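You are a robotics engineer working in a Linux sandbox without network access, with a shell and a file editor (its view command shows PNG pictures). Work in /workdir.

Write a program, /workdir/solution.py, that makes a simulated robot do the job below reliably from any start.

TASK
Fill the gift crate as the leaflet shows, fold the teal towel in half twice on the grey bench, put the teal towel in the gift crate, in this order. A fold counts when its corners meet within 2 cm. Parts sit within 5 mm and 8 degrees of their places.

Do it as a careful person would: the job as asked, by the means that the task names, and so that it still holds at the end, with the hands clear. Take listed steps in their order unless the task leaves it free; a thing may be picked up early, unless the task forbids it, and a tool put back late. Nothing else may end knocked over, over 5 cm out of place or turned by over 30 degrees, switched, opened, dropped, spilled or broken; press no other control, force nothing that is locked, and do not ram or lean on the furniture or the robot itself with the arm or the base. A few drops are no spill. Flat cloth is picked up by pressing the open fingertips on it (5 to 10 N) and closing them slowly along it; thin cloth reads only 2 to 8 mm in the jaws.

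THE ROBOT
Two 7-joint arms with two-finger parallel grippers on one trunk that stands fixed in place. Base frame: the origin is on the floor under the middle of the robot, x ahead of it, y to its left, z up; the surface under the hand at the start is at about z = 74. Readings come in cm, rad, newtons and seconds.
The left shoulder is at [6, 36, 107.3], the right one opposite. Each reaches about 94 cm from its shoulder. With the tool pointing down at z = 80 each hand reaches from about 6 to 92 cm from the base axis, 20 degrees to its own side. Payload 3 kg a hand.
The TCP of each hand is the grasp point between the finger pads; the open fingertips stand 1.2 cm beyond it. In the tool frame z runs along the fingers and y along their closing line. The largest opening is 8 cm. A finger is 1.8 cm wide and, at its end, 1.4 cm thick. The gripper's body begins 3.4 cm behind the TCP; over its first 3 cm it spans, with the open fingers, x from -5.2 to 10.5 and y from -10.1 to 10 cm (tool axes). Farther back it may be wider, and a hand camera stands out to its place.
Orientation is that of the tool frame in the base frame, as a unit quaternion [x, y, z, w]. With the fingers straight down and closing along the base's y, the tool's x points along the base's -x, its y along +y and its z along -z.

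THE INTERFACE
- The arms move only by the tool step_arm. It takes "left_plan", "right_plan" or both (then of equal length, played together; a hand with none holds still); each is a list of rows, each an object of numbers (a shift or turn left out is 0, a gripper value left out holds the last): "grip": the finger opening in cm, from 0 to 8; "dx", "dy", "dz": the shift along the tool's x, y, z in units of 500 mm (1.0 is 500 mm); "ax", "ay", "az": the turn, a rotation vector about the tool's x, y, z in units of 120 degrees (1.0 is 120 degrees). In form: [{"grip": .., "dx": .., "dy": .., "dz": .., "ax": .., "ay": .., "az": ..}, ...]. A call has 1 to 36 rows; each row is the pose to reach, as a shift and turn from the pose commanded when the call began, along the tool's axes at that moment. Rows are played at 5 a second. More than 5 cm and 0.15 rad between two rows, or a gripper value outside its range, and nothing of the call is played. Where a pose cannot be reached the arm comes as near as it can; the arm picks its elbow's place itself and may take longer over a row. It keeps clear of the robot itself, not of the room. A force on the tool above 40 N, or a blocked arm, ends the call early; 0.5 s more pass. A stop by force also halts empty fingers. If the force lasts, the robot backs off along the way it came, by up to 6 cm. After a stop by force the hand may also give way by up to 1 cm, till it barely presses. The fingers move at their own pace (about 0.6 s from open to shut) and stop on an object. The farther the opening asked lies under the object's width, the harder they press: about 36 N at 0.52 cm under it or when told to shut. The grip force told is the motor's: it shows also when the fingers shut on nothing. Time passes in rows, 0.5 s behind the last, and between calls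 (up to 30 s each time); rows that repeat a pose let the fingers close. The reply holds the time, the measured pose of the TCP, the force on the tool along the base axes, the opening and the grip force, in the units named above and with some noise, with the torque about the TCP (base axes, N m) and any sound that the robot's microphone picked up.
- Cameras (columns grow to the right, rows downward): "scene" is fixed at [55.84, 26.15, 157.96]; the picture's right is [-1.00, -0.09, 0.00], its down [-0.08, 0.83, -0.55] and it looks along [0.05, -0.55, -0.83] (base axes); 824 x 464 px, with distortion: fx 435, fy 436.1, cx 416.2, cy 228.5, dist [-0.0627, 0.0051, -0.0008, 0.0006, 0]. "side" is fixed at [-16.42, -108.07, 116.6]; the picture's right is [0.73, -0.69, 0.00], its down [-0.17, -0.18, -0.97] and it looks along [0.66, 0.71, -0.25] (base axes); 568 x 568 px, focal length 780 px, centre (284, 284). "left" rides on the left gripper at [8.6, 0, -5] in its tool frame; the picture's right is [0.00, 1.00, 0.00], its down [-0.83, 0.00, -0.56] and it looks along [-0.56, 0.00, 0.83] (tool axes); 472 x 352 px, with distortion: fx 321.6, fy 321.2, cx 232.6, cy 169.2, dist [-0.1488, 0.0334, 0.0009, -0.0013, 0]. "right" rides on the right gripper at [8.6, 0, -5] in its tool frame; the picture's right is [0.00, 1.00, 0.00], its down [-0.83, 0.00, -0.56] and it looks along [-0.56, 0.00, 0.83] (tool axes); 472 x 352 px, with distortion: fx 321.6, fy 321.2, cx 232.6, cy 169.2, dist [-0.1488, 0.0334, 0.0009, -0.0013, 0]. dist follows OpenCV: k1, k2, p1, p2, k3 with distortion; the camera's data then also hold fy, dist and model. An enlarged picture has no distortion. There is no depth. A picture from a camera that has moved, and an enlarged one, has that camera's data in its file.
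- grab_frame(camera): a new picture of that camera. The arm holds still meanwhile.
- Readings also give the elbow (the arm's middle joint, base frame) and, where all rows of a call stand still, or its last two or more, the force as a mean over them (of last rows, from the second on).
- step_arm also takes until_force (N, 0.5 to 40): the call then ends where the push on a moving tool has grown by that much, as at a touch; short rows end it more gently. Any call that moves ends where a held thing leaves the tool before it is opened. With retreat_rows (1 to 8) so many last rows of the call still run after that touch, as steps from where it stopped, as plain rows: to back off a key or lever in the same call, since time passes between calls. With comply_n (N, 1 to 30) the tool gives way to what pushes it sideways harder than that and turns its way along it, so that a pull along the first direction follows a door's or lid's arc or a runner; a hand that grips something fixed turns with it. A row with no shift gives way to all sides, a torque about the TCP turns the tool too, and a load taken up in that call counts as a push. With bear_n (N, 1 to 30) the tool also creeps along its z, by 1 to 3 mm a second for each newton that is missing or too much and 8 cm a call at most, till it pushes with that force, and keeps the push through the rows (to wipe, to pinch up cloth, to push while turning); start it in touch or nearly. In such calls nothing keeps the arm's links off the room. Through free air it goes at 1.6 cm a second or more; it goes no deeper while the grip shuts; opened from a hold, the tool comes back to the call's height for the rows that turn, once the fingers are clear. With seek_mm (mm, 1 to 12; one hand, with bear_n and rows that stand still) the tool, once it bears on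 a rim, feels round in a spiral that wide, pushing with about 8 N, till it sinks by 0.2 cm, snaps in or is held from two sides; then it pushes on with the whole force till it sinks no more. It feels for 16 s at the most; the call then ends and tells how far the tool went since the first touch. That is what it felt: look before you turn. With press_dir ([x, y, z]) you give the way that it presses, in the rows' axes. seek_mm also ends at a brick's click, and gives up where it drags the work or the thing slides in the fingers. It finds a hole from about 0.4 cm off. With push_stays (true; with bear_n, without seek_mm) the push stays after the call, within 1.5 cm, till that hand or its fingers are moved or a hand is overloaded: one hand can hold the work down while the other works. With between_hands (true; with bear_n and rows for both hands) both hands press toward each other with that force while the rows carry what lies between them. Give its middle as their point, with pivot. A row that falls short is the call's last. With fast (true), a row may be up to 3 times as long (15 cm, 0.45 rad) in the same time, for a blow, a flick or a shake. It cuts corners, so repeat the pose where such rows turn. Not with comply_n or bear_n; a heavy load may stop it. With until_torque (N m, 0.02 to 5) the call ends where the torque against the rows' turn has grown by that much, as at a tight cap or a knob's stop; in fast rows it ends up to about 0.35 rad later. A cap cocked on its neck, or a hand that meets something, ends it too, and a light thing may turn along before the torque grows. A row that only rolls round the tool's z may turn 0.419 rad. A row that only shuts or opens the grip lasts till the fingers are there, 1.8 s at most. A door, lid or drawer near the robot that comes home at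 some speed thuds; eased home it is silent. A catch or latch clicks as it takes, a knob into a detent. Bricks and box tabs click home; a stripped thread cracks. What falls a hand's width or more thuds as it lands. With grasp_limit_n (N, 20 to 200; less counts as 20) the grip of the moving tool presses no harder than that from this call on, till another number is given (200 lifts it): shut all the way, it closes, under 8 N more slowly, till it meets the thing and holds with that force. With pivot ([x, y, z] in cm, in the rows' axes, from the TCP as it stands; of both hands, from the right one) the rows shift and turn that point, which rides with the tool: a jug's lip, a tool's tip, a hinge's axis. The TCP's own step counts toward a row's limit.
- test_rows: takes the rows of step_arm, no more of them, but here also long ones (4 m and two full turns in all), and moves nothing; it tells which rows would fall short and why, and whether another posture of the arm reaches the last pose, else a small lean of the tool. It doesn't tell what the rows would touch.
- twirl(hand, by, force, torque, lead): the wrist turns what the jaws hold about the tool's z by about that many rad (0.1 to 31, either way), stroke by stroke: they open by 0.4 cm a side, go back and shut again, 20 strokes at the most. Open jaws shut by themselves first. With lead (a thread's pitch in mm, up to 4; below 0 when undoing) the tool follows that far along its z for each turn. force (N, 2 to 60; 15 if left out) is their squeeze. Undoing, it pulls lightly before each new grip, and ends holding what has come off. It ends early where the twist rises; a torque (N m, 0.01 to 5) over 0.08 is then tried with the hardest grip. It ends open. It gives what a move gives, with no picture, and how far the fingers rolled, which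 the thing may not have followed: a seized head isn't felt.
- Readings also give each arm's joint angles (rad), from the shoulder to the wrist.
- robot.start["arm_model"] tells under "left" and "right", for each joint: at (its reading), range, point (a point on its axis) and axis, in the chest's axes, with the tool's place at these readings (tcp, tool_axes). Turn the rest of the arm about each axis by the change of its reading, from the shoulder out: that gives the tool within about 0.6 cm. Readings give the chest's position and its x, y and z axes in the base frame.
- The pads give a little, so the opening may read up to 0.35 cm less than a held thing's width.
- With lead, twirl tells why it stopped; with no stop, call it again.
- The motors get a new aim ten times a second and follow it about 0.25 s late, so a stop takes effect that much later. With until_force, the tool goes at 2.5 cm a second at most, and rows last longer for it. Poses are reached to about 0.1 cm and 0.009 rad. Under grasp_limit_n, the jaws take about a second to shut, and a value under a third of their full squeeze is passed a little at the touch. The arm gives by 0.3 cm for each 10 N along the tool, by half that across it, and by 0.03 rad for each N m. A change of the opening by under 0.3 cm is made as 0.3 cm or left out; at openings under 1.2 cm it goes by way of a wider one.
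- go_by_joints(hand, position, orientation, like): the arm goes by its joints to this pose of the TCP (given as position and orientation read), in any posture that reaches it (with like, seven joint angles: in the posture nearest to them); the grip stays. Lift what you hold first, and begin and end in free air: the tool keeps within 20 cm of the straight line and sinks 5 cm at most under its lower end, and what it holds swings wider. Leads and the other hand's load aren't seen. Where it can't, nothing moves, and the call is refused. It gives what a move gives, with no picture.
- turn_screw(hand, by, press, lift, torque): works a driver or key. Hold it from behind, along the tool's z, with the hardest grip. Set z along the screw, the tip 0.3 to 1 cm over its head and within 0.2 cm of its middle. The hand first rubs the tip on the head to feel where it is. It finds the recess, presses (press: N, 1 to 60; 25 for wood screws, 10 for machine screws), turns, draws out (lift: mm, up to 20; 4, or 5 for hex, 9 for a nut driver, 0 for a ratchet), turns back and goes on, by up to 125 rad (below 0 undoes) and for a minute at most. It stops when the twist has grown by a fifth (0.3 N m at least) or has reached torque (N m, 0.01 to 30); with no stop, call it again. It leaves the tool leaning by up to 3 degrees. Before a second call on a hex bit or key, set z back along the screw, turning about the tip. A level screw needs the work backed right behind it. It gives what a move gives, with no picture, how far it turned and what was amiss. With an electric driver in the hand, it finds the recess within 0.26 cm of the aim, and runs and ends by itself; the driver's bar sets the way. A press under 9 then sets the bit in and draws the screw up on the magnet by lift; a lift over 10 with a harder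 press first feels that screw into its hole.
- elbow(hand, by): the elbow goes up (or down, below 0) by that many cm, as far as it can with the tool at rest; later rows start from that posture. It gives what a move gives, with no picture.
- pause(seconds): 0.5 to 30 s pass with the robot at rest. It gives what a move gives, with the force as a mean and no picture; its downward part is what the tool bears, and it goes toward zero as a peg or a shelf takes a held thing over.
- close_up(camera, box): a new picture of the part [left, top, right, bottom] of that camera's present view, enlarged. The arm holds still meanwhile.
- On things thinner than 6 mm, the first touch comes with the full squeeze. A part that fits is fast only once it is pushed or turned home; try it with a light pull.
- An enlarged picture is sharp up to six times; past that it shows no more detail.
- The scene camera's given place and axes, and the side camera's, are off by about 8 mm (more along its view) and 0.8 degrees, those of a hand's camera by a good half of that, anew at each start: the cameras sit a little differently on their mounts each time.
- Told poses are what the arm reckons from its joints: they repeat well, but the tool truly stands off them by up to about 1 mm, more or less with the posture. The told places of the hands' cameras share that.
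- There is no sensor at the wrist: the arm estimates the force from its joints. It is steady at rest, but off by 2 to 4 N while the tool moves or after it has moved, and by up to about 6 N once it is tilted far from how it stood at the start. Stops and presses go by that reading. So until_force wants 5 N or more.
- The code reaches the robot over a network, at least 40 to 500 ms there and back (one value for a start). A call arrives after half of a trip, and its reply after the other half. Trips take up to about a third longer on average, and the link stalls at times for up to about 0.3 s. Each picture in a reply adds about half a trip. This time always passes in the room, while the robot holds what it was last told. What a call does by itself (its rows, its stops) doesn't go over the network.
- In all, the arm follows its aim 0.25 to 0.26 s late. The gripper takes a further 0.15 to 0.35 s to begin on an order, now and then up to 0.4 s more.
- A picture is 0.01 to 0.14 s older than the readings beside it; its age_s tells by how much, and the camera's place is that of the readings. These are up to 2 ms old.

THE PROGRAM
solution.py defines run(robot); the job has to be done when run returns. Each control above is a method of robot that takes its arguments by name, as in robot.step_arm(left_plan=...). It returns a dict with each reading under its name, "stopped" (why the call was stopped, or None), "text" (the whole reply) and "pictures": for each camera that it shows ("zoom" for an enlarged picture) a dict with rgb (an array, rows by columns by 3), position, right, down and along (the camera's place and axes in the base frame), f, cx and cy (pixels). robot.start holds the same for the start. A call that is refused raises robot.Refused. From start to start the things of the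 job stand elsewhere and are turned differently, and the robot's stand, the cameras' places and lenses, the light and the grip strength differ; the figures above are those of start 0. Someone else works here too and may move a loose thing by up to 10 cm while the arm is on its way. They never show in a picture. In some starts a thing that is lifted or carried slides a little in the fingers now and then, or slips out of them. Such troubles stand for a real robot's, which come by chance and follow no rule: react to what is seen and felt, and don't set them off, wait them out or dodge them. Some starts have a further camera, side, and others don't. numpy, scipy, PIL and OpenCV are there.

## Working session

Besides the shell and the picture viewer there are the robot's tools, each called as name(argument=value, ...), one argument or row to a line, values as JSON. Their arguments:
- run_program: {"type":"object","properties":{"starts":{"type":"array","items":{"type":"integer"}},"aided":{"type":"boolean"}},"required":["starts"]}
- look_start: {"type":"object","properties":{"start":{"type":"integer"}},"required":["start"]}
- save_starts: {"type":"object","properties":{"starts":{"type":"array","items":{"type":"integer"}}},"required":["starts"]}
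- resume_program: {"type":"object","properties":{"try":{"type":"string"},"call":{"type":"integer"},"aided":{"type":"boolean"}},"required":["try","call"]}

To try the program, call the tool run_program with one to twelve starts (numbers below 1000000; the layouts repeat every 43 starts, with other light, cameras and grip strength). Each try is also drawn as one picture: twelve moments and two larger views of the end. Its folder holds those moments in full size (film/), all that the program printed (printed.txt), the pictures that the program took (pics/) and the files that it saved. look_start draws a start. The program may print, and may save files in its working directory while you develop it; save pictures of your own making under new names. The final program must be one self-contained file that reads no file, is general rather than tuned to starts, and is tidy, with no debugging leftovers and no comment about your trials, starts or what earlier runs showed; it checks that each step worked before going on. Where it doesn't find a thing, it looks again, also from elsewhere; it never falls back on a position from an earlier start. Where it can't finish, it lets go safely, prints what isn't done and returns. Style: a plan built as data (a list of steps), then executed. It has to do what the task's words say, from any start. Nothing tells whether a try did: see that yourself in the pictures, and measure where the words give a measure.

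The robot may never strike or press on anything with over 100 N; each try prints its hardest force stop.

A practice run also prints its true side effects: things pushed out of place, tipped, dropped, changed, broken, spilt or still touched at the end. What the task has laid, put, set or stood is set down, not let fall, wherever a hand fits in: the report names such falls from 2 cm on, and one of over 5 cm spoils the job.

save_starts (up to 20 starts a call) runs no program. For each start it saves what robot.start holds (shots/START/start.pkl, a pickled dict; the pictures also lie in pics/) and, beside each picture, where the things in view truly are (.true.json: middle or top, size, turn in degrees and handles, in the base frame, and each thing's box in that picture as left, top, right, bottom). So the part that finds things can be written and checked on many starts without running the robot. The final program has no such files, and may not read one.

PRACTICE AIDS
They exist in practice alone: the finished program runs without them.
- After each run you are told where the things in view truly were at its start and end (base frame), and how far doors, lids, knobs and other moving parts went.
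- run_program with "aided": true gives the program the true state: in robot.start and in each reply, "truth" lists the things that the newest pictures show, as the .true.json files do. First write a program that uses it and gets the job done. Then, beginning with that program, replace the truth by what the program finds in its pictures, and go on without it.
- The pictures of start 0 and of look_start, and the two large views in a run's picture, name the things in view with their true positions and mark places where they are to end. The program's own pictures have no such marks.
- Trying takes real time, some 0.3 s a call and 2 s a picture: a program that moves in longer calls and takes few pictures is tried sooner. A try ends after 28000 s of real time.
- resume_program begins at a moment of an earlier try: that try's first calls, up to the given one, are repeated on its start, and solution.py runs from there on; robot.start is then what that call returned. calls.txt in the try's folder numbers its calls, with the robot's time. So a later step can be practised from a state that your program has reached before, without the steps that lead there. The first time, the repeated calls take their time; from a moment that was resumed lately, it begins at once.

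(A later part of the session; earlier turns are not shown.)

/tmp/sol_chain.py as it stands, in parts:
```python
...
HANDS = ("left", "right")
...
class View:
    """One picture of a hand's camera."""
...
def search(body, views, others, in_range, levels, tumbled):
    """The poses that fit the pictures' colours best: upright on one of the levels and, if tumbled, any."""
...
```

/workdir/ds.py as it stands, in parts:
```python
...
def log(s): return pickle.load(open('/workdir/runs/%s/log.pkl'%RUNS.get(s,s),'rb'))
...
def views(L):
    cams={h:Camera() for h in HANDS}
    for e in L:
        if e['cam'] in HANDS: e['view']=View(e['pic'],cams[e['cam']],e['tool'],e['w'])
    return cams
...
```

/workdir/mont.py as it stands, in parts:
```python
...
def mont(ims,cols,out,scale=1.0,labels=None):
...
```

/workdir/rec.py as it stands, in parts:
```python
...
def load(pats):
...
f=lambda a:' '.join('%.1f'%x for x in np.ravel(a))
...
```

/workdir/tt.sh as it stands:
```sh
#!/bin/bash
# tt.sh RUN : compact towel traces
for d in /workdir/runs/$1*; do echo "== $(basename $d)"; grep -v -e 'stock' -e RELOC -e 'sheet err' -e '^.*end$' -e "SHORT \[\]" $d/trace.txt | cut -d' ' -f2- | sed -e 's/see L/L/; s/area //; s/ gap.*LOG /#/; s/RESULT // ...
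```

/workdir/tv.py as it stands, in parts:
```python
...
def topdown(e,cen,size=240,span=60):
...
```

run_program(
  starts=[8,17,20,5,7,9,15,25,28,30,38,33],
  aided=true,
)

```text
start 8: the program ran to its end; ended at 426 s after 211 calls; force stops 0; side effects: none; picture: runs/070_start8/film.png
truly, at the start (base frame, cm): gift crate middle [73.6, -18.8, 76.5], turned -92.0 degrees; small shampoo bottle middle [77.9, -42.7, 78.8], turned -90.0 degrees; small body wash bottle middle [83.6, -39.5, 78.8], turned -90.0 degrees; small lotion bottle middle [77.9, -36.3, 78.8], turned -90.0 degrees; hand cream jar middle [61.2, -36.8, 76.6], turned -90.0 degrees; guest soap carton middle [72.2, -39.5, 77.5], turned -90.0 degrees; lip balm middle [59.3, -48.2, 77.3], turned 131.0 degrees; scent roller middle [67.0, -35.3, 78.4], turned -90.0 degrees; nail brush carton middle [67.0, -42.0, 77.0], turned -90.0 degrees; gift card middle [88.9, -39.5, 78.9], turned -90.0 degrees; teal towel middle [72.9, 10.3, 76.2], its own corners [[68.0, 4.9, 76.0], [70.1, 13.2, 74.2], [64.9, 10.4, 74.3], [85.8, 5.0, 74.3]], 23% lying open; grey bench top [93.5, -33.5, 74.0], turned -90.0 degrees; gift crate top [67.1, -18.6, 74.6], turned -92.0 degrees; toiletries holder middle [74.1, -39.5, 75.7], turned -90.0 degrees
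truly, at the end (base frame, cm): gift crate middle [73.7, -19.2, 76.5], turned -92.0 degrees; small shampoo bottle middle [77.9, -42.7, 78.8], turned -90.0 degrees; small body wash bottle middle [83.6, -39.5, 78.8], turned -90.0 degrees; small lotion bottle middle [77.9, -36.3, 78.8], turned -90.0 degrees; hand cream jar middle [61.2, -36.8, 76.6], turned -90.0 degrees; guest soap carton middle [72.2, -39.5, 77.5], turned -90.0 degrees; lip balm middle [59.3, -48.2, 77.3], turned 131.0 degrees; scent roller middle [67.0, -35.3, 78.4], turned -90.0 degrees; nail brush carton middle [67.0, -42.0, 77.0], turned -90.0 degrees; gift card middle [88.9, -39.5, 78.9], turned -90.0 degrees; teal towel middle [67.3, -18.7, 75.9], its own corners [[60.7, -10.0, 75.7], [61.5, -11.9, 75.4], [61.6, -11.9, 74.9], [60.2, -11.2, 76.6]], 27% lying open; grey bench top [93.5, -33.5, 74.0], turned -90.0 degrees; gift crate top [67.2, -19.0, 74.6], turned -92.0 degrees

start 17: the program ran to its end; ended at 420 s after 218 calls; force stops 0; side effects: none; picture: runs/070_start17/film.png
truly, at the start (base frame, cm): gift crate middle [74.8, -19.1, 76.5], turned -87.0 degrees; small shampoo bottle middle [77.9, -42.7, 78.8], turned -90.0 degrees; small body wash bottle middle [83.6, -39.5, 78.8], turned -90.0 degrees; small lotion bottle middle [77.9, -36.3, 78.8], turned -90.0 degrees; hand cream jar middle [61.2, -36.8, 76.6], turned -90.0 degrees; guest soap carton middle [72.2, -39.5, 77.5], turned -90.0 degrees; lip balm middle [65.3, -47.8, 77.3], turned 84.0 degrees; scent roller middle [67.0, -35.3, 78.4], turned -90.0 degrees; nail brush carton middle [60.0, -48.1, 76.6], turned -160.0 degrees; gift card middle [88.9, -39.5, 78.9], turned -90.0 degrees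; teal towel middle [75.3, 7.7, 76.2], its own corners [[68.3, 5.7, 76.4], [74.4, 11.9, 74.2], [67.7, 9.9, 74.3], [85.5, -2.9, 74.3]], 24% lying open; gift crate top [68.4, -19.5, 74.6], turned -87.0 degrees; toiletries holder middle [74.1, -39.5, 75.7], turned -90.0 degrees
truly, at the end (base frame, cm): gift crate middle [75.0, -19.6, 76.5], turned -86.0 degrees; small shampoo bottle middle [77.9, -42.7, 78.8], turned -90.0 degrees; small body wash bottle middle [83.6, -39.5, 78.8], turned -90.0 degrees; small lotion bottle middle [77.9, -36.3, 78.8], turned -90.0 degrees; hand cream jar middle [61.2, -36.8, 76.6], turned -90.0 degrees; guest soap carton middle [72.2, -39.5, 77.5], turned -90.0 degrees; lip balm middle [65.3, -47.8, 77.3], turned 84.0 degrees; scent roller middle [67.0, -35.3, 78.4], turned -90.0 degrees; nail brush carton middle [60.0, -48.1, 76.6], turned -160.0 degrees; gift card middle [88.9, -39.5, 78.9], turned -90.0 degrees; teal towel middle [68.9, -19.4, 75.9], its own corners [[62.4, -11.6, 76.4], [63.3, -12.7, 77.2], [62.0, -11.8, 74.9], [62.1, -12.1, 75.8]], 25% lying open; gift crate top [68.5, -20.0, 74.6], turned -86.0 degrees

start 20: the program ran to its end; ended at 849 s after 419 calls; force stops 0; side effects: none; picture: runs/070_start20/film.png
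truly, at the start (base frame, cm): gift crate middle [72.8, -18.7, 76.5], turned -92.0 degrees; small shampoo bottle middle [77.9, -42.7, 78.8], turned -90.0 degrees; small body wash bottle middle [83.6, -39.5, 78.8], turned -90.0 degrees; small lotion bottle middle [77.9, -36.3, 78.8], turned -90.0 degrees; hand cream jar middle [61.2, -36.8, 76.6], turned -90.0 degrees; guest soap carton middle [72.2, -39.5, 77.5], turned -90.0 degrees; lip balm middle [71.2, -46.5, 77.3], turned -149.0 degrees; scent roller middle [67.0, -35.3, 78.4], turned -90.0 degrees; nail brush carton middle [67.0, -42.0, 77.0], turned -90.0 degrees; gift card middle [88.9, -39.5, 78.9], turned -90.0 degrees; teal towel middle [71.9, 14.0, 76.2], its own corners [[65.6, 9.8, 75.9], [69.4, 17.3, 74.2], [63.4, 16.4, 74.3], [83.8, 6.0, 74.4]], 24% lying open; gift crate top [66.3, -18.5, 74.6], turned -92.0 degrees
truly, at the end (base frame, cm): gift crate middle [73.0, -19.5, 76.5], turned -91.0 degrees; small shampoo bottle middle [77.9, -42.7, 78.8], turned -90.0 degrees; small body wash bottle middle [83.6, -39.5, 78.8], turned -90.0 degrees; small lotion bottle middle [77.9, -36.3, 78.8], turned -90.0 degrees; hand cream jar middle [61.2, -36.8, 76.6], turned -90.0 degrees; guest soap carton middle [72.2, -39.5, 77.5], turned -90.0 degrees; lip balm middle [71.2, -46.5, 77.3], turned -149.0 degrees; scent roller middle [67.0, -35.3, 78.4], turned -90.0 degrees; nail brush carton middle [67.0, -42.0, 77.0], turned -90.0 degrees; gift card middle [88.9, -39.5, 78.9], turned -90.0 degrees; teal towel middle [66.3, -18.8, 75.9], its own corners [[59.4, -13.0, 74.9], [59.2, -12.6, 76.6], [58.1, -12.5, 76.2], [58.8, -12.4, 75.3]], 25% lying open; gift crate top [66.5, -19.4, 74.6], turned -91.0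 degrees

start 5: the program ran to its end; ended at 349 s after 203 calls; force stops 0; side effects: none; picture: runs/070_start5/film.png
truly, at the start (base frame, cm): gift crate middle [70.1, -20.6, 76.5], turned -91.0 degrees; small shampoo bottle middle [72.8, -43.4, 78.8], turned -91.0 degrees; small body wash bottle middle [78.5, -40.2, 78.8], turned -91.0 degrees; small lotion bottle middle [72.9, -37.0, 78.8], turned -91.0 degrees; hand cream jar middle [56.2, -37.3, 76.6], turned -91.0 degrees; guest soap carton middle [67.1, -40.1, 77.5], turned -91.0 degrees; lip balm middle [56.1, -44.0, 77.7], turned -91.0 degrees; scent roller middle [62.0, -35.8, 78.4], turned -91.0 degrees; nail brush carton middle [61.9, -42.5, 77.0], turned -91.0 degrees; gift card middle [83.8, -40.3, 78.9], turned -91.0 degrees; teal towel middle [67.3, 7.5, 76.1], its own corners [[61.4, 3.4, 76.0], [64.8, 10.5, 74.2], [59.9, 9.2, 74.5], [79.4, -0.2, 74.4]], 23% lying open; grey bench top [88.5, -33.5, 74.0], turned -90.0 degrees; gift crate top [63.6, -20.5, 74.6], turned -91.0 degrees
truly, at the end (base frame, cm): gift crate middle [70.1, -20.6, 76.5], turned -91.0 degrees; small shampoo bottle middle [72.8, -43.4, 78.8], turned -91.0 degrees; small body wash bottle middle [78.5, -40.2, 78.8], turned -91.0 degrees; small lotion bottle middle [72.9, -37.0, 78.8], turned -91.0 degrees; hand cream jar middle [56.2, -37.3, 76.6], turned -91.0 degrees; guest soap carton middle [67.1, -40.1, 77.5], turned -91.0 degrees; lip balm middle [56.1, -44.0, 77.7], turned -91.0 degrees; scent roller middle [62.0, -35.8, 78.4], turned -91.0 degrees; nail brush carton middle [61.9, -42.5, 77.0], turned -91.0 degrees; gift card middle [83.8, -40.3, 78.9], turned -91.0 degrees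; teal towel middle [64.8, -20.4, 75.9], its own corners [[73.6, -15.0, 76.5], [72.5, -14.7, 77.1], [72.2, -15.0, 74.9], [72.8, -14.7, 75.7]], 26% lying open; gift crate top [63.6, -20.5, 74.6], turned -91.0 degrees

start 7: the program ran to its end; ended at 394 s after 192 calls; force stops 0; side effects: none; picture: runs/070_start7/film.png
truly, at the start (base frame, cm): gift crate middle [70.0, -25.0, 76.5], turned -92.0 degrees; small shampoo bottle middle [72.9, -47.7, 78.8], turned -90.0 degrees; small body wash bottle middle [78.6, -44.5, 78.8], turned -90.0 degrees; small lotion bottle middle [72.9, -41.3, 78.8], turned -90.0 degrees; hand cream jar middle [56.2, -41.8, 76.6], turned -90.0 degrees; guest soap carton middle [67.2, -44.5, 77.5], turned -90.0 degrees; lip balm middle [52.2, -49.6, 77.3], turned -171.0 degrees; scent roller middle [62.0, -40.3, 78.4], turned -90.0 degrees; nail brush carton middle [62.0, -47.0, 77.0], turned -90.0 degrees; gift card middle [83.9, -44.5, 78.9], turned -90.0 degrees; teal towel middle [70.4, 2.7, 76.3], its own corners [[63.2, 0.7, 77.1], [69.1, 7.5, 74.2], [63.1, 5.3, 74.3], [78.6, -8.0, 74.3]], 23% lying open; grey bench top [88.5, -38.5, 74.0], turned -90.0 degrees; gift crate top [63.5, -24.8, 74.6], turned -92.0 degrees; toiletries holder middle [69.1, -44.5, 75.7], turned -90.0 degrees
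truly, at the end (base frame, cm): gift crate middle [70.0, -25.0, 76.5], turned -92.0 degrees; small shampoo bottle middle [72.9, -47.7, 78.8], turned -90.0 degrees; small body wash bottle middle [78.6, -44.5, 78.8], turned -90.0 degrees; small lotion bottle middle [72.9, -41.3, 78.8], turned -90.0 degrees; hand cream jar middle [56.2, -41.8, 76.6], turned -90.0 degrees; guest soap carton middle [67.2, -44.5, 77.5], turned -90.0 degrees; lip balm middle [52.2, -49.6, 77.3], turned -171.0 degrees; scent roller middle [62.0, -40.3, 78.4], turned -90.0 degrees; nail brush carton middle [62.0, -47.0, 77.0], turned -90.0 degrees; gift card middle [83.9, -44.5, 78.9], turned -90.0 degrees; teal towel middle [64.2, -23.9, 75.9], its own corners [[58.1, -15.3, 76.0], [57.6, -16.6, 77.0], [58.6, -16.4, 74.9], [58.9, -15.8, 75.6]], 27% lying open; grey bench top [88.5, -38.5, 74.0], turned -90.0 degrees; gift crate top [63.5, -24.8, 74.6], turned -92.0 degrees

start 9: the program ran to its end; ended at 389 s after 200 calls; force stops 0; side effects: none; picture: runs/070_start9/film.png
truly, at the start (base frame, cm): gift crate middle [70.6, -18.8, 76.5], turned -92.0 degrees; small shampoo bottle middle [72.9, -42.7, 78.8], turned -90.0 degrees; small body wash bottle middle [78.6, -39.5, 78.8], turned -90.0 degrees; small lotion bottle middle [72.9, -36.3, 78.8], turned -90.0 degrees; hand cream jar middle [56.2, -36.8, 76.6], turned -90.0 degrees; guest soap carton middle [67.2, -39.5, 77.5], turned -90.0 degrees; lip balm middle [51.1, -36.8, 77.3], turned 114.0 degrees; scent roller middle [62.0, -35.3, 78.4], turned -90.0 degrees; nail brush carton middle [62.0, -42.0, 77.0], turned -90.0 degrees; gift card middle [83.9, -39.5, 78.9], turned -90.0 degrees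; teal towel middle [69.2, 9.8, 76.2], its own corners [[62.9, 6.6, 75.8], [67.6, 13.0, 74.2], [61.8, 13.6, 74.3], [81.2, 1.5, 74.4]], 24% lying open; grey bench top [88.5, -33.5, 74.0], turned -90.0 degrees; gift crate top [64.1, -18.6, 74.6], turned -92.0 degrees; toiletries holder middle [69.0, -39.5, 75.7], turned -90.0 degrees
truly, at the end (base frame, cm): gift crate middle [70.6, -18.8, 76.5], turned -92.0 degrees; small shampoo bottle middle [72.9, -42.7, 78.8], turned -90.0 degrees; small body wash bottle middle [78.6, -39.5, 78.8], turned -90.0 degrees; small lotion bottle middle [72.9, -36.3, 78.8], turned -90.0 degrees; hand cream jar middle [56.2, -36.8, 76.6], turned -90.0 degrees; guest soap carton middle [67.2, -39.5, 77.5], turned -90.0 degrees; lip balm middle [51.1, -36.8, 77.3], turned 114.0 degrees; scent roller middle [62.0, -35.3, 78.4], turned -90.0 degrees; nail brush carton middle [62.0, -42.0, 77.0], turned -90.0 degrees; gift card middle [83.9, -39.5, 78.9], turned -90.0 degrees; teal towel middle [64.2, -17.9, 75.9], its own corners [[57.5, -10.2, 76.0], [57.1, -11.3, 77.3], [57.6, -10.9, 74.9], [57.7, -10.6, 75.5]], 26% lying open; gift crate top [64.1, -18.6, 74.6], turned -92.0 degrees

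start 15: the program ran to its end; ended at 348 s after 189 calls; force stops 0; side effects: none; picture: runs/070_start15/film.png
truly, at the start (base frame, cm): gift crate middle [71.1, -23.7, 76.5], turned -90.0 degrees; small shampoo bottle middle [72.9, -47.7, 78.8], turned -90.0 degrees; small body wash bottle middle [78.6, -44.5, 78.8], turned -90.0 degrees; small lotion bottle middle [72.9, -41.3, 78.8], turned -90.0 degrees; hand cream jar middle [56.2, -41.8, 76.6], turned -90.0 degrees; guest soap carton middle [67.2, -44.5, 77.5], turned -90.0 degrees; lip balm middle [56.2, -48.5, 77.7], turned -90.0 degrees; scent roller middle [62.0, -40.3, 78.4], turned -90.0 degrees; nail brush carton middle [62.0, -47.0, 77.0], turned -90.0 degrees; gift card middle [83.9, -44.5, 78.9], turned -90.0 degrees; teal towel middle [68.9, 0.6, 76.1], its own corners [[62.8, -3.7, 75.6], [66.9, 3.6, 74.2], [61.4, 4.5, 74.7], [81.4, -7.1, 74.5]], 23% lying open; gift crate top [64.6, -23.7, 74.6], turned -90.0 degrees; toiletries holder middle [69.1, -44.5, 75.7], turned -90.0 degrees
truly, at the end (base frame, cm): gift crate middle [71.1, -23.7, 76.5], turned -90.0 degrees; small shampoo bottle middle [72.9, -47.7, 78.8], turned -90.0 degrees; small body wash bottle middle [78.6, -44.5, 78.8], turned -90.0 degrees; small lotion bottle middle [72.9, -41.3, 78.8], turned -90.0 degrees; hand cream jar middle [56.2, -41.8, 76.6], turned -90.0 degrees; guest soap carton middle [67.2, -44.5, 77.5], turned -90.0 degrees; lip balm middle [56.2, -48.5, 77.7], turned -90.0 degrees; scent roller middle [62.0, -40.3, 78.4], turned -90.0 degrees; nail brush carton middle [62.0, -47.0, 77.0], turned -90.0 degrees; gift card middle [83.9, -44.5, 78.9], turned -90.0 degrees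; teal towel middle [64.3, -22.5, 75.9], its own corners [[57.4, -15.5, 76.0], [56.4, -16.8, 77.4], [56.5, -16.2, 75.0], [57.1, -16.3, 75.6]], 26% lying open; gift crate top [64.6, -23.7, 74.6], turned -90.0 degrees

start 25: the program ran to its end; ended at 439 s after 224 calls; force stops 0; side effects: none; picture: runs/070_start25/film.png
truly, at the start (base frame, cm): gift crate middle [68.8, -14.2, 76.5], turned -92.0 degrees; small shampoo bottle middle [72.9, -37.7, 78.8], turned -90.0 degrees; small body wash bottle middle [78.6, -34.5, 78.8], turned -90.0 degrees; small lotion bottle middle [72.9, -31.3, 78.8], turned -90.0 degrees; hand cream jar middle [56.2, -31.8, 76.6], turned -90.0 degrees; guest soap carton middle [67.2, -34.5, 77.5], turned -90.0 degrees; lip balm middle [55.8, -42.9, 77.3], turned -123.0 degrees; scent roller middle [62.0, -30.3, 78.4], turned -90.0 degrees; nail brush carton middle [62.0, -37.0, 77.0], turned -90.0 degrees; gift card middle [83.9, -34.5, 78.9], turned -90.0 degrees; teal towel middle [65.9, 15.5, 76.1], its own corners [[59.7, 12.2, 75.9], [63.7, 19.3, 74.2], [58.6, 16.9, 74.3], [76.6, 5.6, 74.4]], 24% lying open; grey bench top [88.5, -28.5, 74.0], turned -90.0 degrees; gift crate top [62.3, -14.0, 74.6], turned -92.0 degrees; toiletries holder middle [69.1, -34.5, 75.7], turned -90.0 degrees
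truly, at the end (base frame, cm): gift crate middle [68.8, -14.2, 76.5], turned -92.0 degrees; small shampoo bottle middle [72.9, -37.7, 78.8], turned -90.0 degrees; small body wash bottle middle [78.6, -34.5, 78.8], turned -90.0 degrees; small lotion bottle middle [72.9, -31.3, 78.8], turned -90.0 degrees; hand cream jar middle [56.2, -31.8, 76.6], turned -90.0 degrees; guest soap carton middle [67.2, -34.5, 77.5], turned -90.0 degrees; lip balm middle [55.8, -42.9, 77.3], turned -123.0 degrees; scent roller middle [62.0, -30.3, 78.4], turned -90.0 degrees; nail brush carton middle [62.0, -37.0, 77.0], turned -90.0 degrees; gift card middle [83.9, -34.5, 78.9], turned -90.0 degrees; teal towel middle [62.7, -12.9, 75.9], its own corners [[55.8, -5.2, 76.1], [55.6, -6.5, 77.0], [57.3, -5.2, 74.9], [56.0, -5.3, 75.5]], 26% lying open; grey bench top [88.5, -28.5, 74.0], turned -90.0 degrees; gift crate top [62.3, -14.0, 74.6], turned -92.0 degrees

start 28: the program ran to its end; ended at 414 s after 189 calls; force stops 0; side effects: none; picture: runs/070_start28/film.png
truly, at the start (base frame, cm): gift crate middle [70.1, -24.3, 76.5], turned -86.0 degrees; small shampoo bottle middle [72.9, -47.7, 78.8], turned -90.0 degrees; small body wash bottle middle [78.6, -44.5, 78.8], turned -90.0 degrees; small lotion bottle middle [72.9, -41.3, 78.8], turned -90.0 degrees; hand cream jar middle [56.2, -41.8, 76.6], turned -90.0 degrees; guest soap carton middle [67.2, -44.5, 77.5], turned -90.0 degrees; lip balm middle [66.3, -51.7, 77.3], turned 179.0 degrees; scent roller middle [62.0, -40.3, 78.4], turned -90.0 degrees; nail brush carton middle [62.0, -47.0, 77.0], turned -90.0 degrees; gift card middle [83.9, -44.5, 78.9], turned -90.0 degrees; teal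 towel middle [70.8, 10.4, 76.1], its own corners [[64.0, 8.7, 76.5], [69.8, 14.9, 74.3], [62.9, 13.8, 74.3], [78.9, -0.8, 74.3]], 24% lying open; grey bench top [88.5, -38.5, 74.0], turned -90.0 degrees; gift crate top [63.6, -24.7, 74.6], turned -86.0 degrees
truly, at the end (base frame, cm): gift crate middle [70.1, -24.3, 76.5], turned -86.0 degrees; small shampoo bottle middle [72.9, -47.7, 78.8], turned -90.0 degrees; small body wash bottle middle [78.6, -44.5, 78.8], turned -90.0 degrees; small lotion bottle middle [72.9, -41.3, 78.8], turned -90.0 degrees; hand cream jar middle [56.2, -41.8, 76.6], turned -90.0 degrees; guest soap carton middle [67.2, -44.5, 77.5], turned -90.0 degrees; lip balm middle [66.3, -51.7, 77.3], turned 179.0 degrees; scent roller middle [62.0, -40.3, 78.4], turned -90.0 degrees; nail brush carton middle [62.0, -47.0, 77.0], turned -90.0 degrees; gift card middle [83.9, -44.5, 78.9], turned -90.0 degrees; teal towel middle [63.0, -23.8, 75.9], its own corners [[54.6, -17.9, 76.3], [54.7, -19.0, 76.9], [55.2, -17.8, 74.9], [55.3, -18.0, 75.7]], 26% lying open; grey bench top [88.5, -38.5, 74.0], turned -90.0 degrees; gift crate top [63.6, -24.7, 74.6], turned -86.0 degrees

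start 30: the program ran to its end; ended at 384 s after 216 calls; force stops 0; side effects: none; picture: runs/070_start30/film.png
truly, at the start (base frame, cm): gift crate middle [68.5, -19.8, 76.5], turned -92.0 degrees; small shampoo bottle middle [72.9, -42.7, 78.8], turned -90.0 degrees; small body wash bottle middle [78.6, -39.5, 78.8], turned -90.0 degrees; small lotion bottle middle [72.9, -36.3, 78.8], turned -90.0 degrees; hand cream jar middle [56.2, -36.8, 76.6], turned -90.0 degrees; guest soap carton middle [67.2, -39.5, 77.5], turned -90.0 degrees; lip balm middle [51.9, -47.3, 77.3], turned -25.0 degrees; scent roller middle [62.0, -35.3, 78.4], turned -90.0 degrees; nail brush carton middle [62.0, -42.0, 77.0], turned -90.0 degrees; gift card middle [83.9, -39.5, 78.9], turned -90.0 degrees; teal towel middle [74.1, 11.4, 76.1], its own corners [[67.9, 6.8, 75.9], [72.1, 14.6, 74.2], [67.1, 14.2, 74.7], [85.5, 2.4, 74.5]], 23% lying open; grey bench top [88.5, -33.5, 74.0], turned -90.0 degrees; gift crate top [62.1, -19.5, 74.6], turned -92.0 degrees
truly, at the end (base frame, cm): gift crate middle [68.5, -19.8, 76.5], turned -92.0 degrees; small shampoo bottle middle [72.9, -42.7, 78.8], turned -90.0 degrees; small body wash bottle middle [78.6, -39.5, 78.8], turned -90.0 degrees; small lotion bottle middle [72.9, -36.3, 78.8], turned -90.0 degrees; hand cream jar middle [56.2, -36.8, 76.6], turned -90.0 degrees; guest soap carton middle [67.2, -39.5, 77.5], turned -90.0 degrees; lip balm middle [51.9, -47.3, 77.3], turned -25.0 degrees; scent roller middle [62.0, -35.3, 78.4], turned -90.0 degrees; nail brush carton middle [62.0, -42.0, 77.0], turned -90.0 degrees; gift card middle [83.9, -39.5, 78.9], turned -90.0 degrees; teal towel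 middle [63.4, -19.7, 76.0], its own corners [[71.1, -13.8, 75.4], [71.0, -13.5, 74.9], [72.1, -15.4, 76.4], [71.9, -13.8, 75.7]], 26% lying open; grey bench top [88.5, -33.5, 74.0], turned -90.0 degrees; gift crate top [62.1, -19.5, 74.6], turned -92.0 degrees

start 38: the program ran to its end; ended at 560 s after 303 calls; force stops 4, the hardest at 40 N; side effects: none; picture: runs/070_start38/film.png
truly, at the start (base frame, cm): gift crate middle [67.9, -19.2, 76.5], turned -92.0 degrees; small shampoo bottle middle [72.6, -45.2, 78.8], turned -95.0 degrees; small body wash bottle middle [78.6, -42.5, 78.8], turned -95.0 degrees; small lotion bottle middle [73.2, -38.8, 78.8], turned -95.0 degrees; hand cream jar middle [56.5, -37.9, 76.6], turned -95.0 degrees; guest soap carton middle [67.2, -41.5, 77.5], turned -95.0 degrees; lip balm middle [51.7, -44.4, 77.3], turned 168.0 degrees; scent roller middle [62.4, -36.9, 78.4], turned -95.0 degrees; nail brush carton middle [61.8, -43.6, 77.0], turned -95.0 degrees; gift card middle [83.8, -42.9, 78.9], turned -95.0 degrees; teal towel middle [68.7, 14.7, 76.1], its own corners [[63.5, 9.2, 75.7], [65.3, 17.4, 74.2], [60.5, 15.9, 74.7], [82.8, 10.1, 74.5]], 23% lying open; grey bench top [88.5, -33.5, 74.0], turned -90.0 degrees; gift crate top [61.4, -19.0, 74.6], turned -92.0 degrees
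truly, at the end (base frame, cm): gift crate middle [67.9, -19.2, 76.5], turned -92.0 degrees; small shampoo bottle middle [72.6, -45.2, 78.8], turned -95.0 degrees; small body wash bottle middle [78.6, -42.5, 78.8], turned -95.0 degrees; small lotion bottle middle [73.2, -38.8, 78.8], turned -95.0 degrees; hand cream jar middle [56.5, -37.9, 76.6], turned -95.0 degrees; guest soap carton middle [67.2, -41.5, 77.5], turned -95.0 degrees; lip balm middle [51.7, -44.4, 77.3], turned 168.0 degrees; scent roller middle [62.4, -36.9, 78.4], turned -95.0 degrees; nail brush carton middle [61.8, -43.6, 77.0], turned -95.0 degrees; gift card middle [83.8, -42.9, 78.9], turned -95.0 degrees; teal towel middle [62.5, -18.0, 75.8], its own corners [[69.8, -13.4, 76.9], [70.1, -11.5, 75.0], [70.1, -11.3, 75.6], [70.1, -10.8, 76.1]], 26% lying open; grey bench top [88.5, -33.5, 74.0], turned -90.0 degrees; gift crate top [61.4, -19.0, 74.6], turned -92.0 degrees

start 33: the program ran to its end; ended at 816 s after 424 calls; force stops 0; side effects: none; picture: runs/070_start33/film.png
truly, at the start (base frame, cm): gift crate middle [67.1, 32.4, 76.5], turned -46.0 degrees; small shampoo bottle middle [85.3, 17.8, 78.8], turned -45.0 degrees; small body wash bottle middle [87.0, 24.1, 78.8], turned -45.0 degrees; small lotion bottle middle [80.8, 22.3, 78.8], turned -45.0 degrees; hand cream jar middle [69.3, 10.2, 76.6], turned -45.0 degrees; guest soap carton middle [79.0, 16.1, 77.5], turned -45.0 degrees; lip balm middle [76.3, 1.1, 77.3], turned -177.0 degrees; scent roller middle [72.3, 15.3, 78.4], turned -45.0 degrees; nail brush carton middle [77.1, 10.6, 77.0], turned -45.0 degrees; gift card middle [90.8, 27.9, 78.9], turned -45.0 degrees; teal towel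 middle [51.4, 52.1, 76.2], its own corners [[49.8, 45.1, 75.8], [47.8, 53.0, 74.2], [44.2, 48.1, 74.3], [65.3, 53.9, 74.3]], 24% lying open; grey bench top [89.8, 35.4, 74.0], turned -45.0 degrees; gift crate top [62.4, 27.9, 74.6], turned -46.0 degrees
truly, at the end (base frame, cm): gift crate middle [67.1, 32.4, 76.5], turned -46.0 degrees; small shampoo bottle middle [85.3, 17.8, 78.8], turned -45.0 degrees; small body wash bottle middle [87.0, 24.1, 78.8], turned -45.0 degrees; small lotion bottle middle [80.8, 22.3, 78.8], turned -45.0 degrees; hand cream jar middle [69.3, 10.2, 76.6], turned -45.0 degrees; guest soap carton middle [79.0, 16.1, 77.5], turned -45.0 degrees; lip balm middle [76.3, 1.1, 77.3], turned -177.0 degrees; scent roller middle [72.3, 15.3, 78.4], turned -45.0 degrees; nail brush carton middle [77.1, 10.6, 77.0], turned -45.0 degrees; gift card middle [90.8, 27.9, 78.9], turned -45.0 degrees; teal towel middle [42.2, 69.1, 75.9], its own corners [[32.5, 58.0, 75.0], [53.4, 73.9, 75.3], [48.6, 64.8, 75.7], [29.2, 61.1, 75.1]], 28% lying open; grey bench top [89.8, 35.4, 74.0], turned -45.0 degrees; gift crate top [62.4, 27.9, 74.6], turned -46.0 degrees
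Stopped: the towel does not come flat. Not done: spread the towel; fold the towel in half; fold it in half again; put the towel in the crate; check the towel in the crate
```

```bash
cd /workdir; python rec.py 12c 070; for d in runs/070*; do echo -n "$(basename $d|cut -c10-): L$(grep -c stretch $d/trace.txt) S$(grep -c SHOVED $d/trace.txt) H$(grep -c hung $d/trace.txt); "; done; echo; wc -l /tmp/chain1.txt; grep -v ^OK /tmp/chain1.txt | head -40
```

```text
070_15  F1 -0.7 0.2 -0.8 1.1 F2 h1.2 a 0.3 1.0 0.1 l -0.4 -0.7 0.1 z 2.8 CR h1.6 a -0.1 0.7 -0.6 l -0.6 -0.9 0.1
070_17  F1 0.1 0.1 0.8 1.3 F2 h1.8 a 0.2 0.3 -1.0 l 0.2 0.1 -1.1 z 2.4 CR h1.6 a -0.3 0.2 -1.0 l -0.1 -0.4 -1.2
070_20  F1 0.5 0.5 1.6 1.0 F2 h1.6 a 0.5 0.9 0.8 l 0.7 1.4 -0.2 z 2.0 CR h1.4 a 0.6 0.5 0.4 l 0.6 1.3 0.2
070_25  F1 0.9 -0.4 0.2 0.9 F2 h1.8 a -0.2 -0.1 -1.6 l 1.4 1.5 0.8 z 2.3 CR h2.1 a -0.2 -0.1 -1.4 l 1.3 1.5 1.6
070_28  F1 -0.2 -0.0 0.0 0.9 F2 h0.7 a 0.0 0.5 -0.3 l 0.0 0.3 0.3 z 2.6 CR h1.3 a -0.2 -0.1 -1.1 l -0.1 0.6 0.6
070_30  F1 -0.1 -0.0 0.3 0.9 F2 h1.0 a -0.0 0.7 -0.3 l -0.1 0.2 0.3 z 2.2 CR h2.2 a -0.3 -0.3 -1.9 l 0.1 0.9 1.2
070_33 
070_38  F1 0.1 0.8 0.6 1.0 F2 h2.7 a 0.8 0.8 -1.0 l 0.0 -0.3 -2.0 z 3.4 CR h2.6 a 0.2 0.7 -1.9 l -0.0 -0.0 -0.3
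070_5  F1 -0.0 0.3 1.4 1.2 F2 h1.4 a 0.5 0.7 0.6 l 0.5 1.1 -0.3 z 2.7 CR h1.4 a 0.3 -0.0 0.3 l 0.6 1.4 0.3
070_7  F1 -0.1 0.2 0.3 1.1 F2 h1.4 a 0.3 0.6 0.0 l 0.3 1.2 0.8 z 2.3 CR h1.5 a 0.6 1.1 -0.3 l -0.3 0.6 1.0
070_8  F1 0.0 -0.1 -0.1 0.4 F2 h1.8 a -0.1 1.1 -0.2 l 0.4 1.4 0.9 z 2.1 CR h2.1 a -0.0 1.8 0.6 l 0.1 1.0 1.4
070_9  F1 -0.3 0.2 0.0 0.8 F2 h1.4 a 0.3 0.7 -0.6 l -0.1 -0.5 -0.9 z 2.7 CR h1.2 a 0.3 0.7 -0.4 l -0.1 0.1 0.5
15: L2 S0 H0; 17: L2 S2 H0; 20: L4 S4 H1; 25: L2 S2 H0; 28: L2 S0 H0; 30: L2 S2 H0; 33: L0 S12 H12; 38: L3 S3 H0; 5: L2 S1 H0; 7: L2 S0 H0; 8: L2 S1 H0; 9: L2 S1 H0; 
200 /tmp/chain1.txt
BAD 37 scent ro -1 -27 -1 NONE
BAD 10 scent ro 1 3 -92 NONE
BAD 37 lotion b -12 8 1 NONE
BAD 33 soap car -3 0 -173 NONE
BAD 7 scent ro 1 2 80 NONE
BAD 17 hand cre -14 -8 -91 NONE
BAD 32 body was -15 -1 88 NONE
BAD 33 lotion b -3 1 -142 NONE
BAD 33 hand cre -2 -4 -92 NONE
BAD 11 lip balm -11 8 -156 NONE
BAD 27 lip balm 2 6 -80 NONE
BAD 8 scent ro 2 -13 170 NONE
BAD 33 nail bru -1 7 5 NONE
BAD 8 lip balm -14 -6 -76 NONE
BAD 33 body was -7 4 119 NONE
```

```bash
cd /workdir && ./tt.sh 070_start38 . 130 2600; ./tt.sh 070_start20 'L[124]\|SHOV\|hung\|PUT\|fail\|STOP' 60 1500; ./tt.sh 070_start33 'L[124]\|SHOV\|hung\|PUT\|fail\|STOP\|site\|no op' 60 1800
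```

```text
== 070_start38
 q3 r 0.7 st ey-26 tw-21; elbow r; q3 r 0.4 el ey-32 tw-21;L1 206 14.23 23.47#14;site 18. 37. -0 front 48.45 -18.28 0.7 True True;L1 206 14.29 23.59#17;chose -10.7 shove l -1 0 0 273 ; SHOVED 139 -22.06 1.8 ;L1 233 16.53 24.65#18;chose -15.4 -1 -1 1.0 l -1 12 0 180 r 1 24 0 180 ; STOP pinch stopped in row 3 l hand: the force on the tool passed its limit at 40 N the readings are from after the 54.33 28.88 75; STOP pinch stopped in row 8 l hand: the force on the tool passed its limit at 40 N the readings are from after the 55.57 28.65 75;pinch l 2.53 75.36 0 0 -87 r 2.13 76.1 0 0 42;L1 243 16.63 25.65#19;chose -16.1 -1 -1 1.0 l -1 12 0 180 r 1 24 0 180 ; STOP pinch stopped in row 4 l hand: the force on the tool passed its limit at 40 N the readings are from after the 54.66 29.31 75; STOP pinch stopped in row 5 l hand: the force on the tool passed its limit at 40 N the readings are from after the 55.36 29.18 75;pinch l 4.03 75.28 0 0 -91 r 3.67 75.92 0 0 39;L1 246 16.65 26.28#20;chose -15.7 -1 -1 1.0 l -1 12 0 180 r 1 24 0 180 ;pinch l 0.47 75.46 0 0 -92 r 0.86 75.66 0 0 39;stretch 21.8 27.8;L1 555 28.97 29.2 #21;chose -19.9 shove l -1 0 0 245 ; SHOVED 111 -11.03 -9.43;L1 521 25.26 29.67#22;chose -13.4 -1 -1 1.0 l -1 12 0 180 r 1 24 0 180 ;pinch l 0.46 75.51 0 0 -87 r 0.63 75.45 0 0 42;stretch 21.6 26.0;L1 807 29.6 29.99#23;chose -17.8 shove l 1 0 0 93 ; SHOVED 94 -12.8 -13.98;L1 685 24.71 29.43#24;chose -19.1 -1 1 6.0 l 1 12 0 180 r -1 24 0 180 ;pinch l 0.4 75.63 0 -6 -112 r 0.4 75.48 0 0 26;stretch 24.8 25.5;L1 862 29.82 30.01#25;chose 4.6 far 3 l -1 24 0 3 r 1 12 12 3 drag 12;L1 862 29.83 30.07#26;chose 4.6 far 4 l -1 24 0 3 r 1 12 12 3 drag 12;sight -0.13 -0.0;pinch l 0.44 75.67 0 0 -80 r 0.46 75.46 0 0 52;sight 0.07 1.22;drift 0.90;L2 433 15.19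 30.1 #31;R F1 0.05 0.8 0.57 0.96 0.9 1.6;chose 0.9 far 98 l -1 24 0 98 drag 0;sight 0.22;R s0 25.6 6.48 26.39 6.6 -2.68 6.55 -3.6 5.91 1.6 0.4 5.95;pinch l 1.08 75.67 0 0 32;R s1 25.29 6.54 26.0 6.54 -2.04 5.53 -3.27 3.53 3.3 1.1 1.08;sight -0.38;R s2 25.29 6.54 26.0 6.54 21.24 5.16 16.2 3.65 10.2 9.2 1.06;drift -0.17;R s3 25.39 6.56 26.08 6.65 26.04 5.54 22.95 3.08 2.7 5.3 1.04;R s4 25.47 6.67 26.28 6.68 26.32 6.38 24.44 4.7 1.4 3.4 6.04;L4 212 14.62 15.46#41;R F2 2.7 0.81 0.02 0.85 -0.28 -1.02 -1.97 0.3 0.9 1.4 3.4;chose 0.8 floor 0.6 l -1 -6 18 -92 ;sight 0.27;pinch l 0.89 76.47 0 0 18;L4 210 14.5 15.51#43;R CR 2.62 0.2 -0.0 0.7 -0.0 -1.9 -0.29 0.4 1.0 1.5 2.3;

== 070_start20
L1 208 13.76 23.63#14;L1 209 13.77 23.62#17; SHOVED 156 -18.59 -2.13;L1 243 16.81 22.1 #18;L1 576 28.39 29.76#19; SHOVED -145 -16.04 8.86;L1 620 28.86 29.02#20;L1 857 29.68 29.9 #21;L1 856 29.68 29.9 #22;L2 429 15.05 30.47#27;L4 221 15.42 15.52#37;L4 218 15.32 16.86#39;L1 236 15.79 17.68#40; hung;L1 402 19.07 33.75#41; SHOVED 122 -15.59 -0.74;L1 428 19.18 36.72#42;L1 457 19.88 38.85#43; SHOVED -141 -10.83 8.4 ;L1 474 20.16 39.47#44;L1 860 29.84 29.84#45;L1 861 29.92 29.92#46;L2 438 15.23 30.51#51;L4 223 15.49 15.5 #61;L4 206 14.57 15.28#63;

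== 070_start33
L1 201 13.64 23.62#14;site 23. 40. 0 front 54.05 19.45 44.6 True True;L1 199 13.62 23.71#17; SHOVED 149 -21.55 -2.46;L1 245 17.87 21.8 #18;no option; hung;L1 384 20.97 30.91#19; SHOVED 122 -7.77 -17.56;L1 437 22.9 29. #20;no option; hung;L1 270 14.19 23.71#21; SHOVED -72 -10.98 -13.92;L1 276 15.55 22.94#22;no option; hung;L1 242 19.48 20.38#23; SHOVED 17 -5.37 -11.42;L1 246 19.77 20.73#24;no option; hung;L1 290 16.56 26.33#25; SHOVED 15 -18.52 -13.92;L1 358 16.8 31.01#26;no option; PUT DOWN; hung;L1 363 17.11 30.86#27; SHOVED -54 -3.53 3.16;L1 405 15.9 34.13#28;no option; hung;L1 321 13.53 31.63#29; SHOVED -49 -6.44 -7.57;L1 329 14.15 31.02#30;no option; hung;L1 304 15.53 28.88#31; SHOVED 76 -11.58 -7.68;L1 309 15.87 28.65#32;no option; hung;L1 339 15.76 29.69#33; SHOVED -93 -11.53 -6.95;L1 380 15.71 33.41#34;no option; hung;L1 266 15.18 28.37#35; SHOVED 62 -15.18 -7.74;L1 275 14.37 28.71#36;no option; hung;L1 402 16.18 32.01#37; SHOVED -63 -9.78 -2.58;L1 398 14.74 31.89#38;no option; PUT DOWN; hung;L1 419 16.34 31.48#39; SHOVED -5 0.4 1.28;L1 422 16.88 31.22#40;no option; hung;
```

```bash
cd /workdir && cat > st.py <<'E'
"""stow: hand, pitch, change of the layers"""
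import sys,re,glob,numpy as np
from rec import load,f
R=load(sys.argv[1:]); rows=[]
for k,r in R.items():
    if 'CR' not in r or ('V' in r and r['V'][-1][0]!=1): continue
    T=open(glob.glob('runs/%s_start%s'%tuple(k.split('_')))[0]+'/trace.txt').read().split('\n')
    i=max(n for n,l in enumerate(T) if 'floor 0.6' in l); j=max(n for n,l in enumerate(T) if 'pinch' in l)
    far=[re.search(r'far (\S+)',l).group(1) for l in T if ' far ' in l]
    a,b=r['F2'][-1],r['CR'][-1]; d=b[1:7]-a[1:7]; rows.append(np.r_[a[1:7],b[1:7]])
    cl=lambda s:re.sub(r"[][(),']",'',s)
    print(k,'far',far[-2:],cl(T[i].split('0.6 ')[-1]),'|',cl(T[j].split('pinch')[1]),'| da',f(d[::2]),'dl',f(d[1::2]),'h %.1f %.1f'%(a[0],b[0]))
rows=np.array(rows); print('F2',f(rows[:,:6].mean(0)),'sd',f(rows[:,:6].std(0))); print('CR',f(rows[:,6:].mean(0)),'sd',f(rows[:,6:].std(0)))
def H(x,da,dl):
    P=np.concatenate([np.zeros((len(x),1,2)),x.reshape(-1,3,2)],1); P[:,2:]+=(da,dl); return np.linalg.norm(P[:,:,None]-P[:,None],axis=3).max((1,2))
for dl in (0,-.25,-.5,-.75): print(dl,*['%.2f/%d'%(np.sqrt((H(rows[:,6:],da,dl)**2).mean()),(np.maximum(H(rows[:,6:],da,dl),H(rows[:,:6],da,dl))>2).sum()) for da in (-.25,0,.25,.5)])
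E
python st.py 069 070
```

```text
069_0 far ['-3', '86'] l -1 -12 12 -94  |  left 0.91 76.03 0 0 8 | da 0.2 -0.6 -0.8 dl 0.1 0.6 1.1 h 0.7 1.8
069_10 far ['2', '91'] l -1 0 0 -98  |  left 1.17 76.21 0 0 6 | da -0.4 -0.1 0.1 dl -0.1 -0.4 -0.2 h 1.6 1.7
069_17 far ['1', '-88'] r -1 -6 0 -85  |  right 1.32 76.29 0 -12 149 | da -0.1 0.3 0.6 dl -0.8 -0.7 -0.5 h 2.1 1.6
069_18 far ['-3', '85'] l -1 -6 0 -87  |  left 1.52 76.0 0 0 1 | da -0.7 -0.6 -0.5 dl 0.1 -0.1 0.1 h 1.3 0.9
069_4 far ['1', '89'] l -1 -6 0 -89  |  left 1.03 76.03 0 0 4 | da 0.1 -0.5 -0.3 dl 0.1 0.4 0.8 h 1.3 1.0
069_6 far ['-3', '85'] l -1 -6 0 -92  |  left 0.99 76.06 0 0 7 | da 1.0 0.4 0.8 dl -1.2 -1.1 -1.4 h 1.8 1.3
070_15 far ['2', '-85'] r -1 0 0 -90  |  right 0.93 76.14 0 -6 148 | da -0.3 -0.3 -0.7 dl -0.2 -0.2 0.0 h 1.2 1.6
070_17 far ['1', '-86'] r -1 -6 0 -85  |  right 1.36 76.3 0 -12 150 | da -0.5 -0.1 -0.0 dl -0.3 -0.5 -0.1 h 1.8 1.6
070_20 far ['0', '-87'] r -1 -6 0 -91  |  right 1.12 76.15 0 -6 149 | da 0.0 -0.4 -0.4 dl -0.1 -0.0 0.5 h 1.6 1.4
070_25 far ['-0', '-86'] l -1 0 6 -92  |  left 1.16 76.04 0 0 -155 | da 0.0 0.0 0.3 dl -0.1 -0.0 0.8 h 1.8 2.1
070_28 far ['5', '-82'] r -1 -6 0 -85  |  right 1.2 76.17 0 -6 148 | da -0.2 -0.5 -0.9 dl -0.1 0.3 0.3 h 0.7 1.3
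070_30 far ['-2', '86'] l -1 -12 12 -92  |  left 1.04 76.02 0 0 5 | da -0.3 -1.0 -1.6 dl 0.2 0.7 0.8 h 1.0 2.2
070_38 far ['4', '98'] l -1 -6 18 -92  |  left 0.89 76.47 0 0 18 | da -0.6 -0.2 -0.9 dl -0.0 0.3 1.7 h 2.7 2.6
070_5 far ['-6', '85'] l -1 -12 18 -90  |  left 1.46 76.0 0 0 3 | da -0.3 -0.7 -0.3 dl 0.1 0.3 0.6 h 1.4 1.4
070_7 far ['3', '-82'] r 1 -6 0 -92  |  right 0.95 76.15 0 12 -26 | da 0.3 0.5 -0.3 dl -0.5 -0.7 0.2 h 1.4 1.5
070_8 far ['4', '-84'] r 1 -6 0 -91  |  right 1.03 76.09 0 6 -25 | da 0.0 0.7 0.8 dl -0.3 -0.4 0.5 h 1.8 2.1
070_9 far ['-1', '-89'] l -1 -6 18 -91  |  left 0.89 76.26 0 0 -156 | da 0.0 0.0 0.2 dl 0.0 0.7 1.4 h 1.4 1.2
F2 0.3 0.2 0.7 0.4 -0.3 -0.0 sd 0.4 0.5 0.3 0.7 0.8 0.8
CR 0.2 0.0 0.5 0.4 -0.5 0.3 sd 0.4 0.6 0.5 0.8 0.8 0.8
0 1.73/5 1.67/5 1.66/2 1.71/3
-0.25 1.66/5 1.62/3 1.62/3 1.66/3
-0.5 1.66/5 1.62/4 1.62/4 1.68/3
-0.75 1.71/6 1.68/4 1.68/4 1.74/7
```

```bash
cd /workdir && python - <<'E'
import sys
from tv import *
ims=[];lab=[]
for run,idx in (('070_start38',(17,18,20,21,22,23,24,25)),('070_start20',(17,18,19,20,39,40,41,42,43,44)),('070_start33',(17,18,19,20)),('070_start25',(19,20))):
    L=log(run); cams=views(L)
    for h in HANDS: cams[h].mount=[e for e in L if e['cam']==h][-1]['mount']
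    for i in idx:
        e=L[i]; e['view']=View(e['pic'],cams[e['cam']],e['tool'],e['w'])
        ims.append(topdown(e,(e['outline'].max(0)+e['outline'].min(0))/2,200,48)); lab.append('%s:%d'%(run.split('start')[1],i))
mont(ims,8,'v/a.png',1,lab)
E
```

```text
(no output)
```

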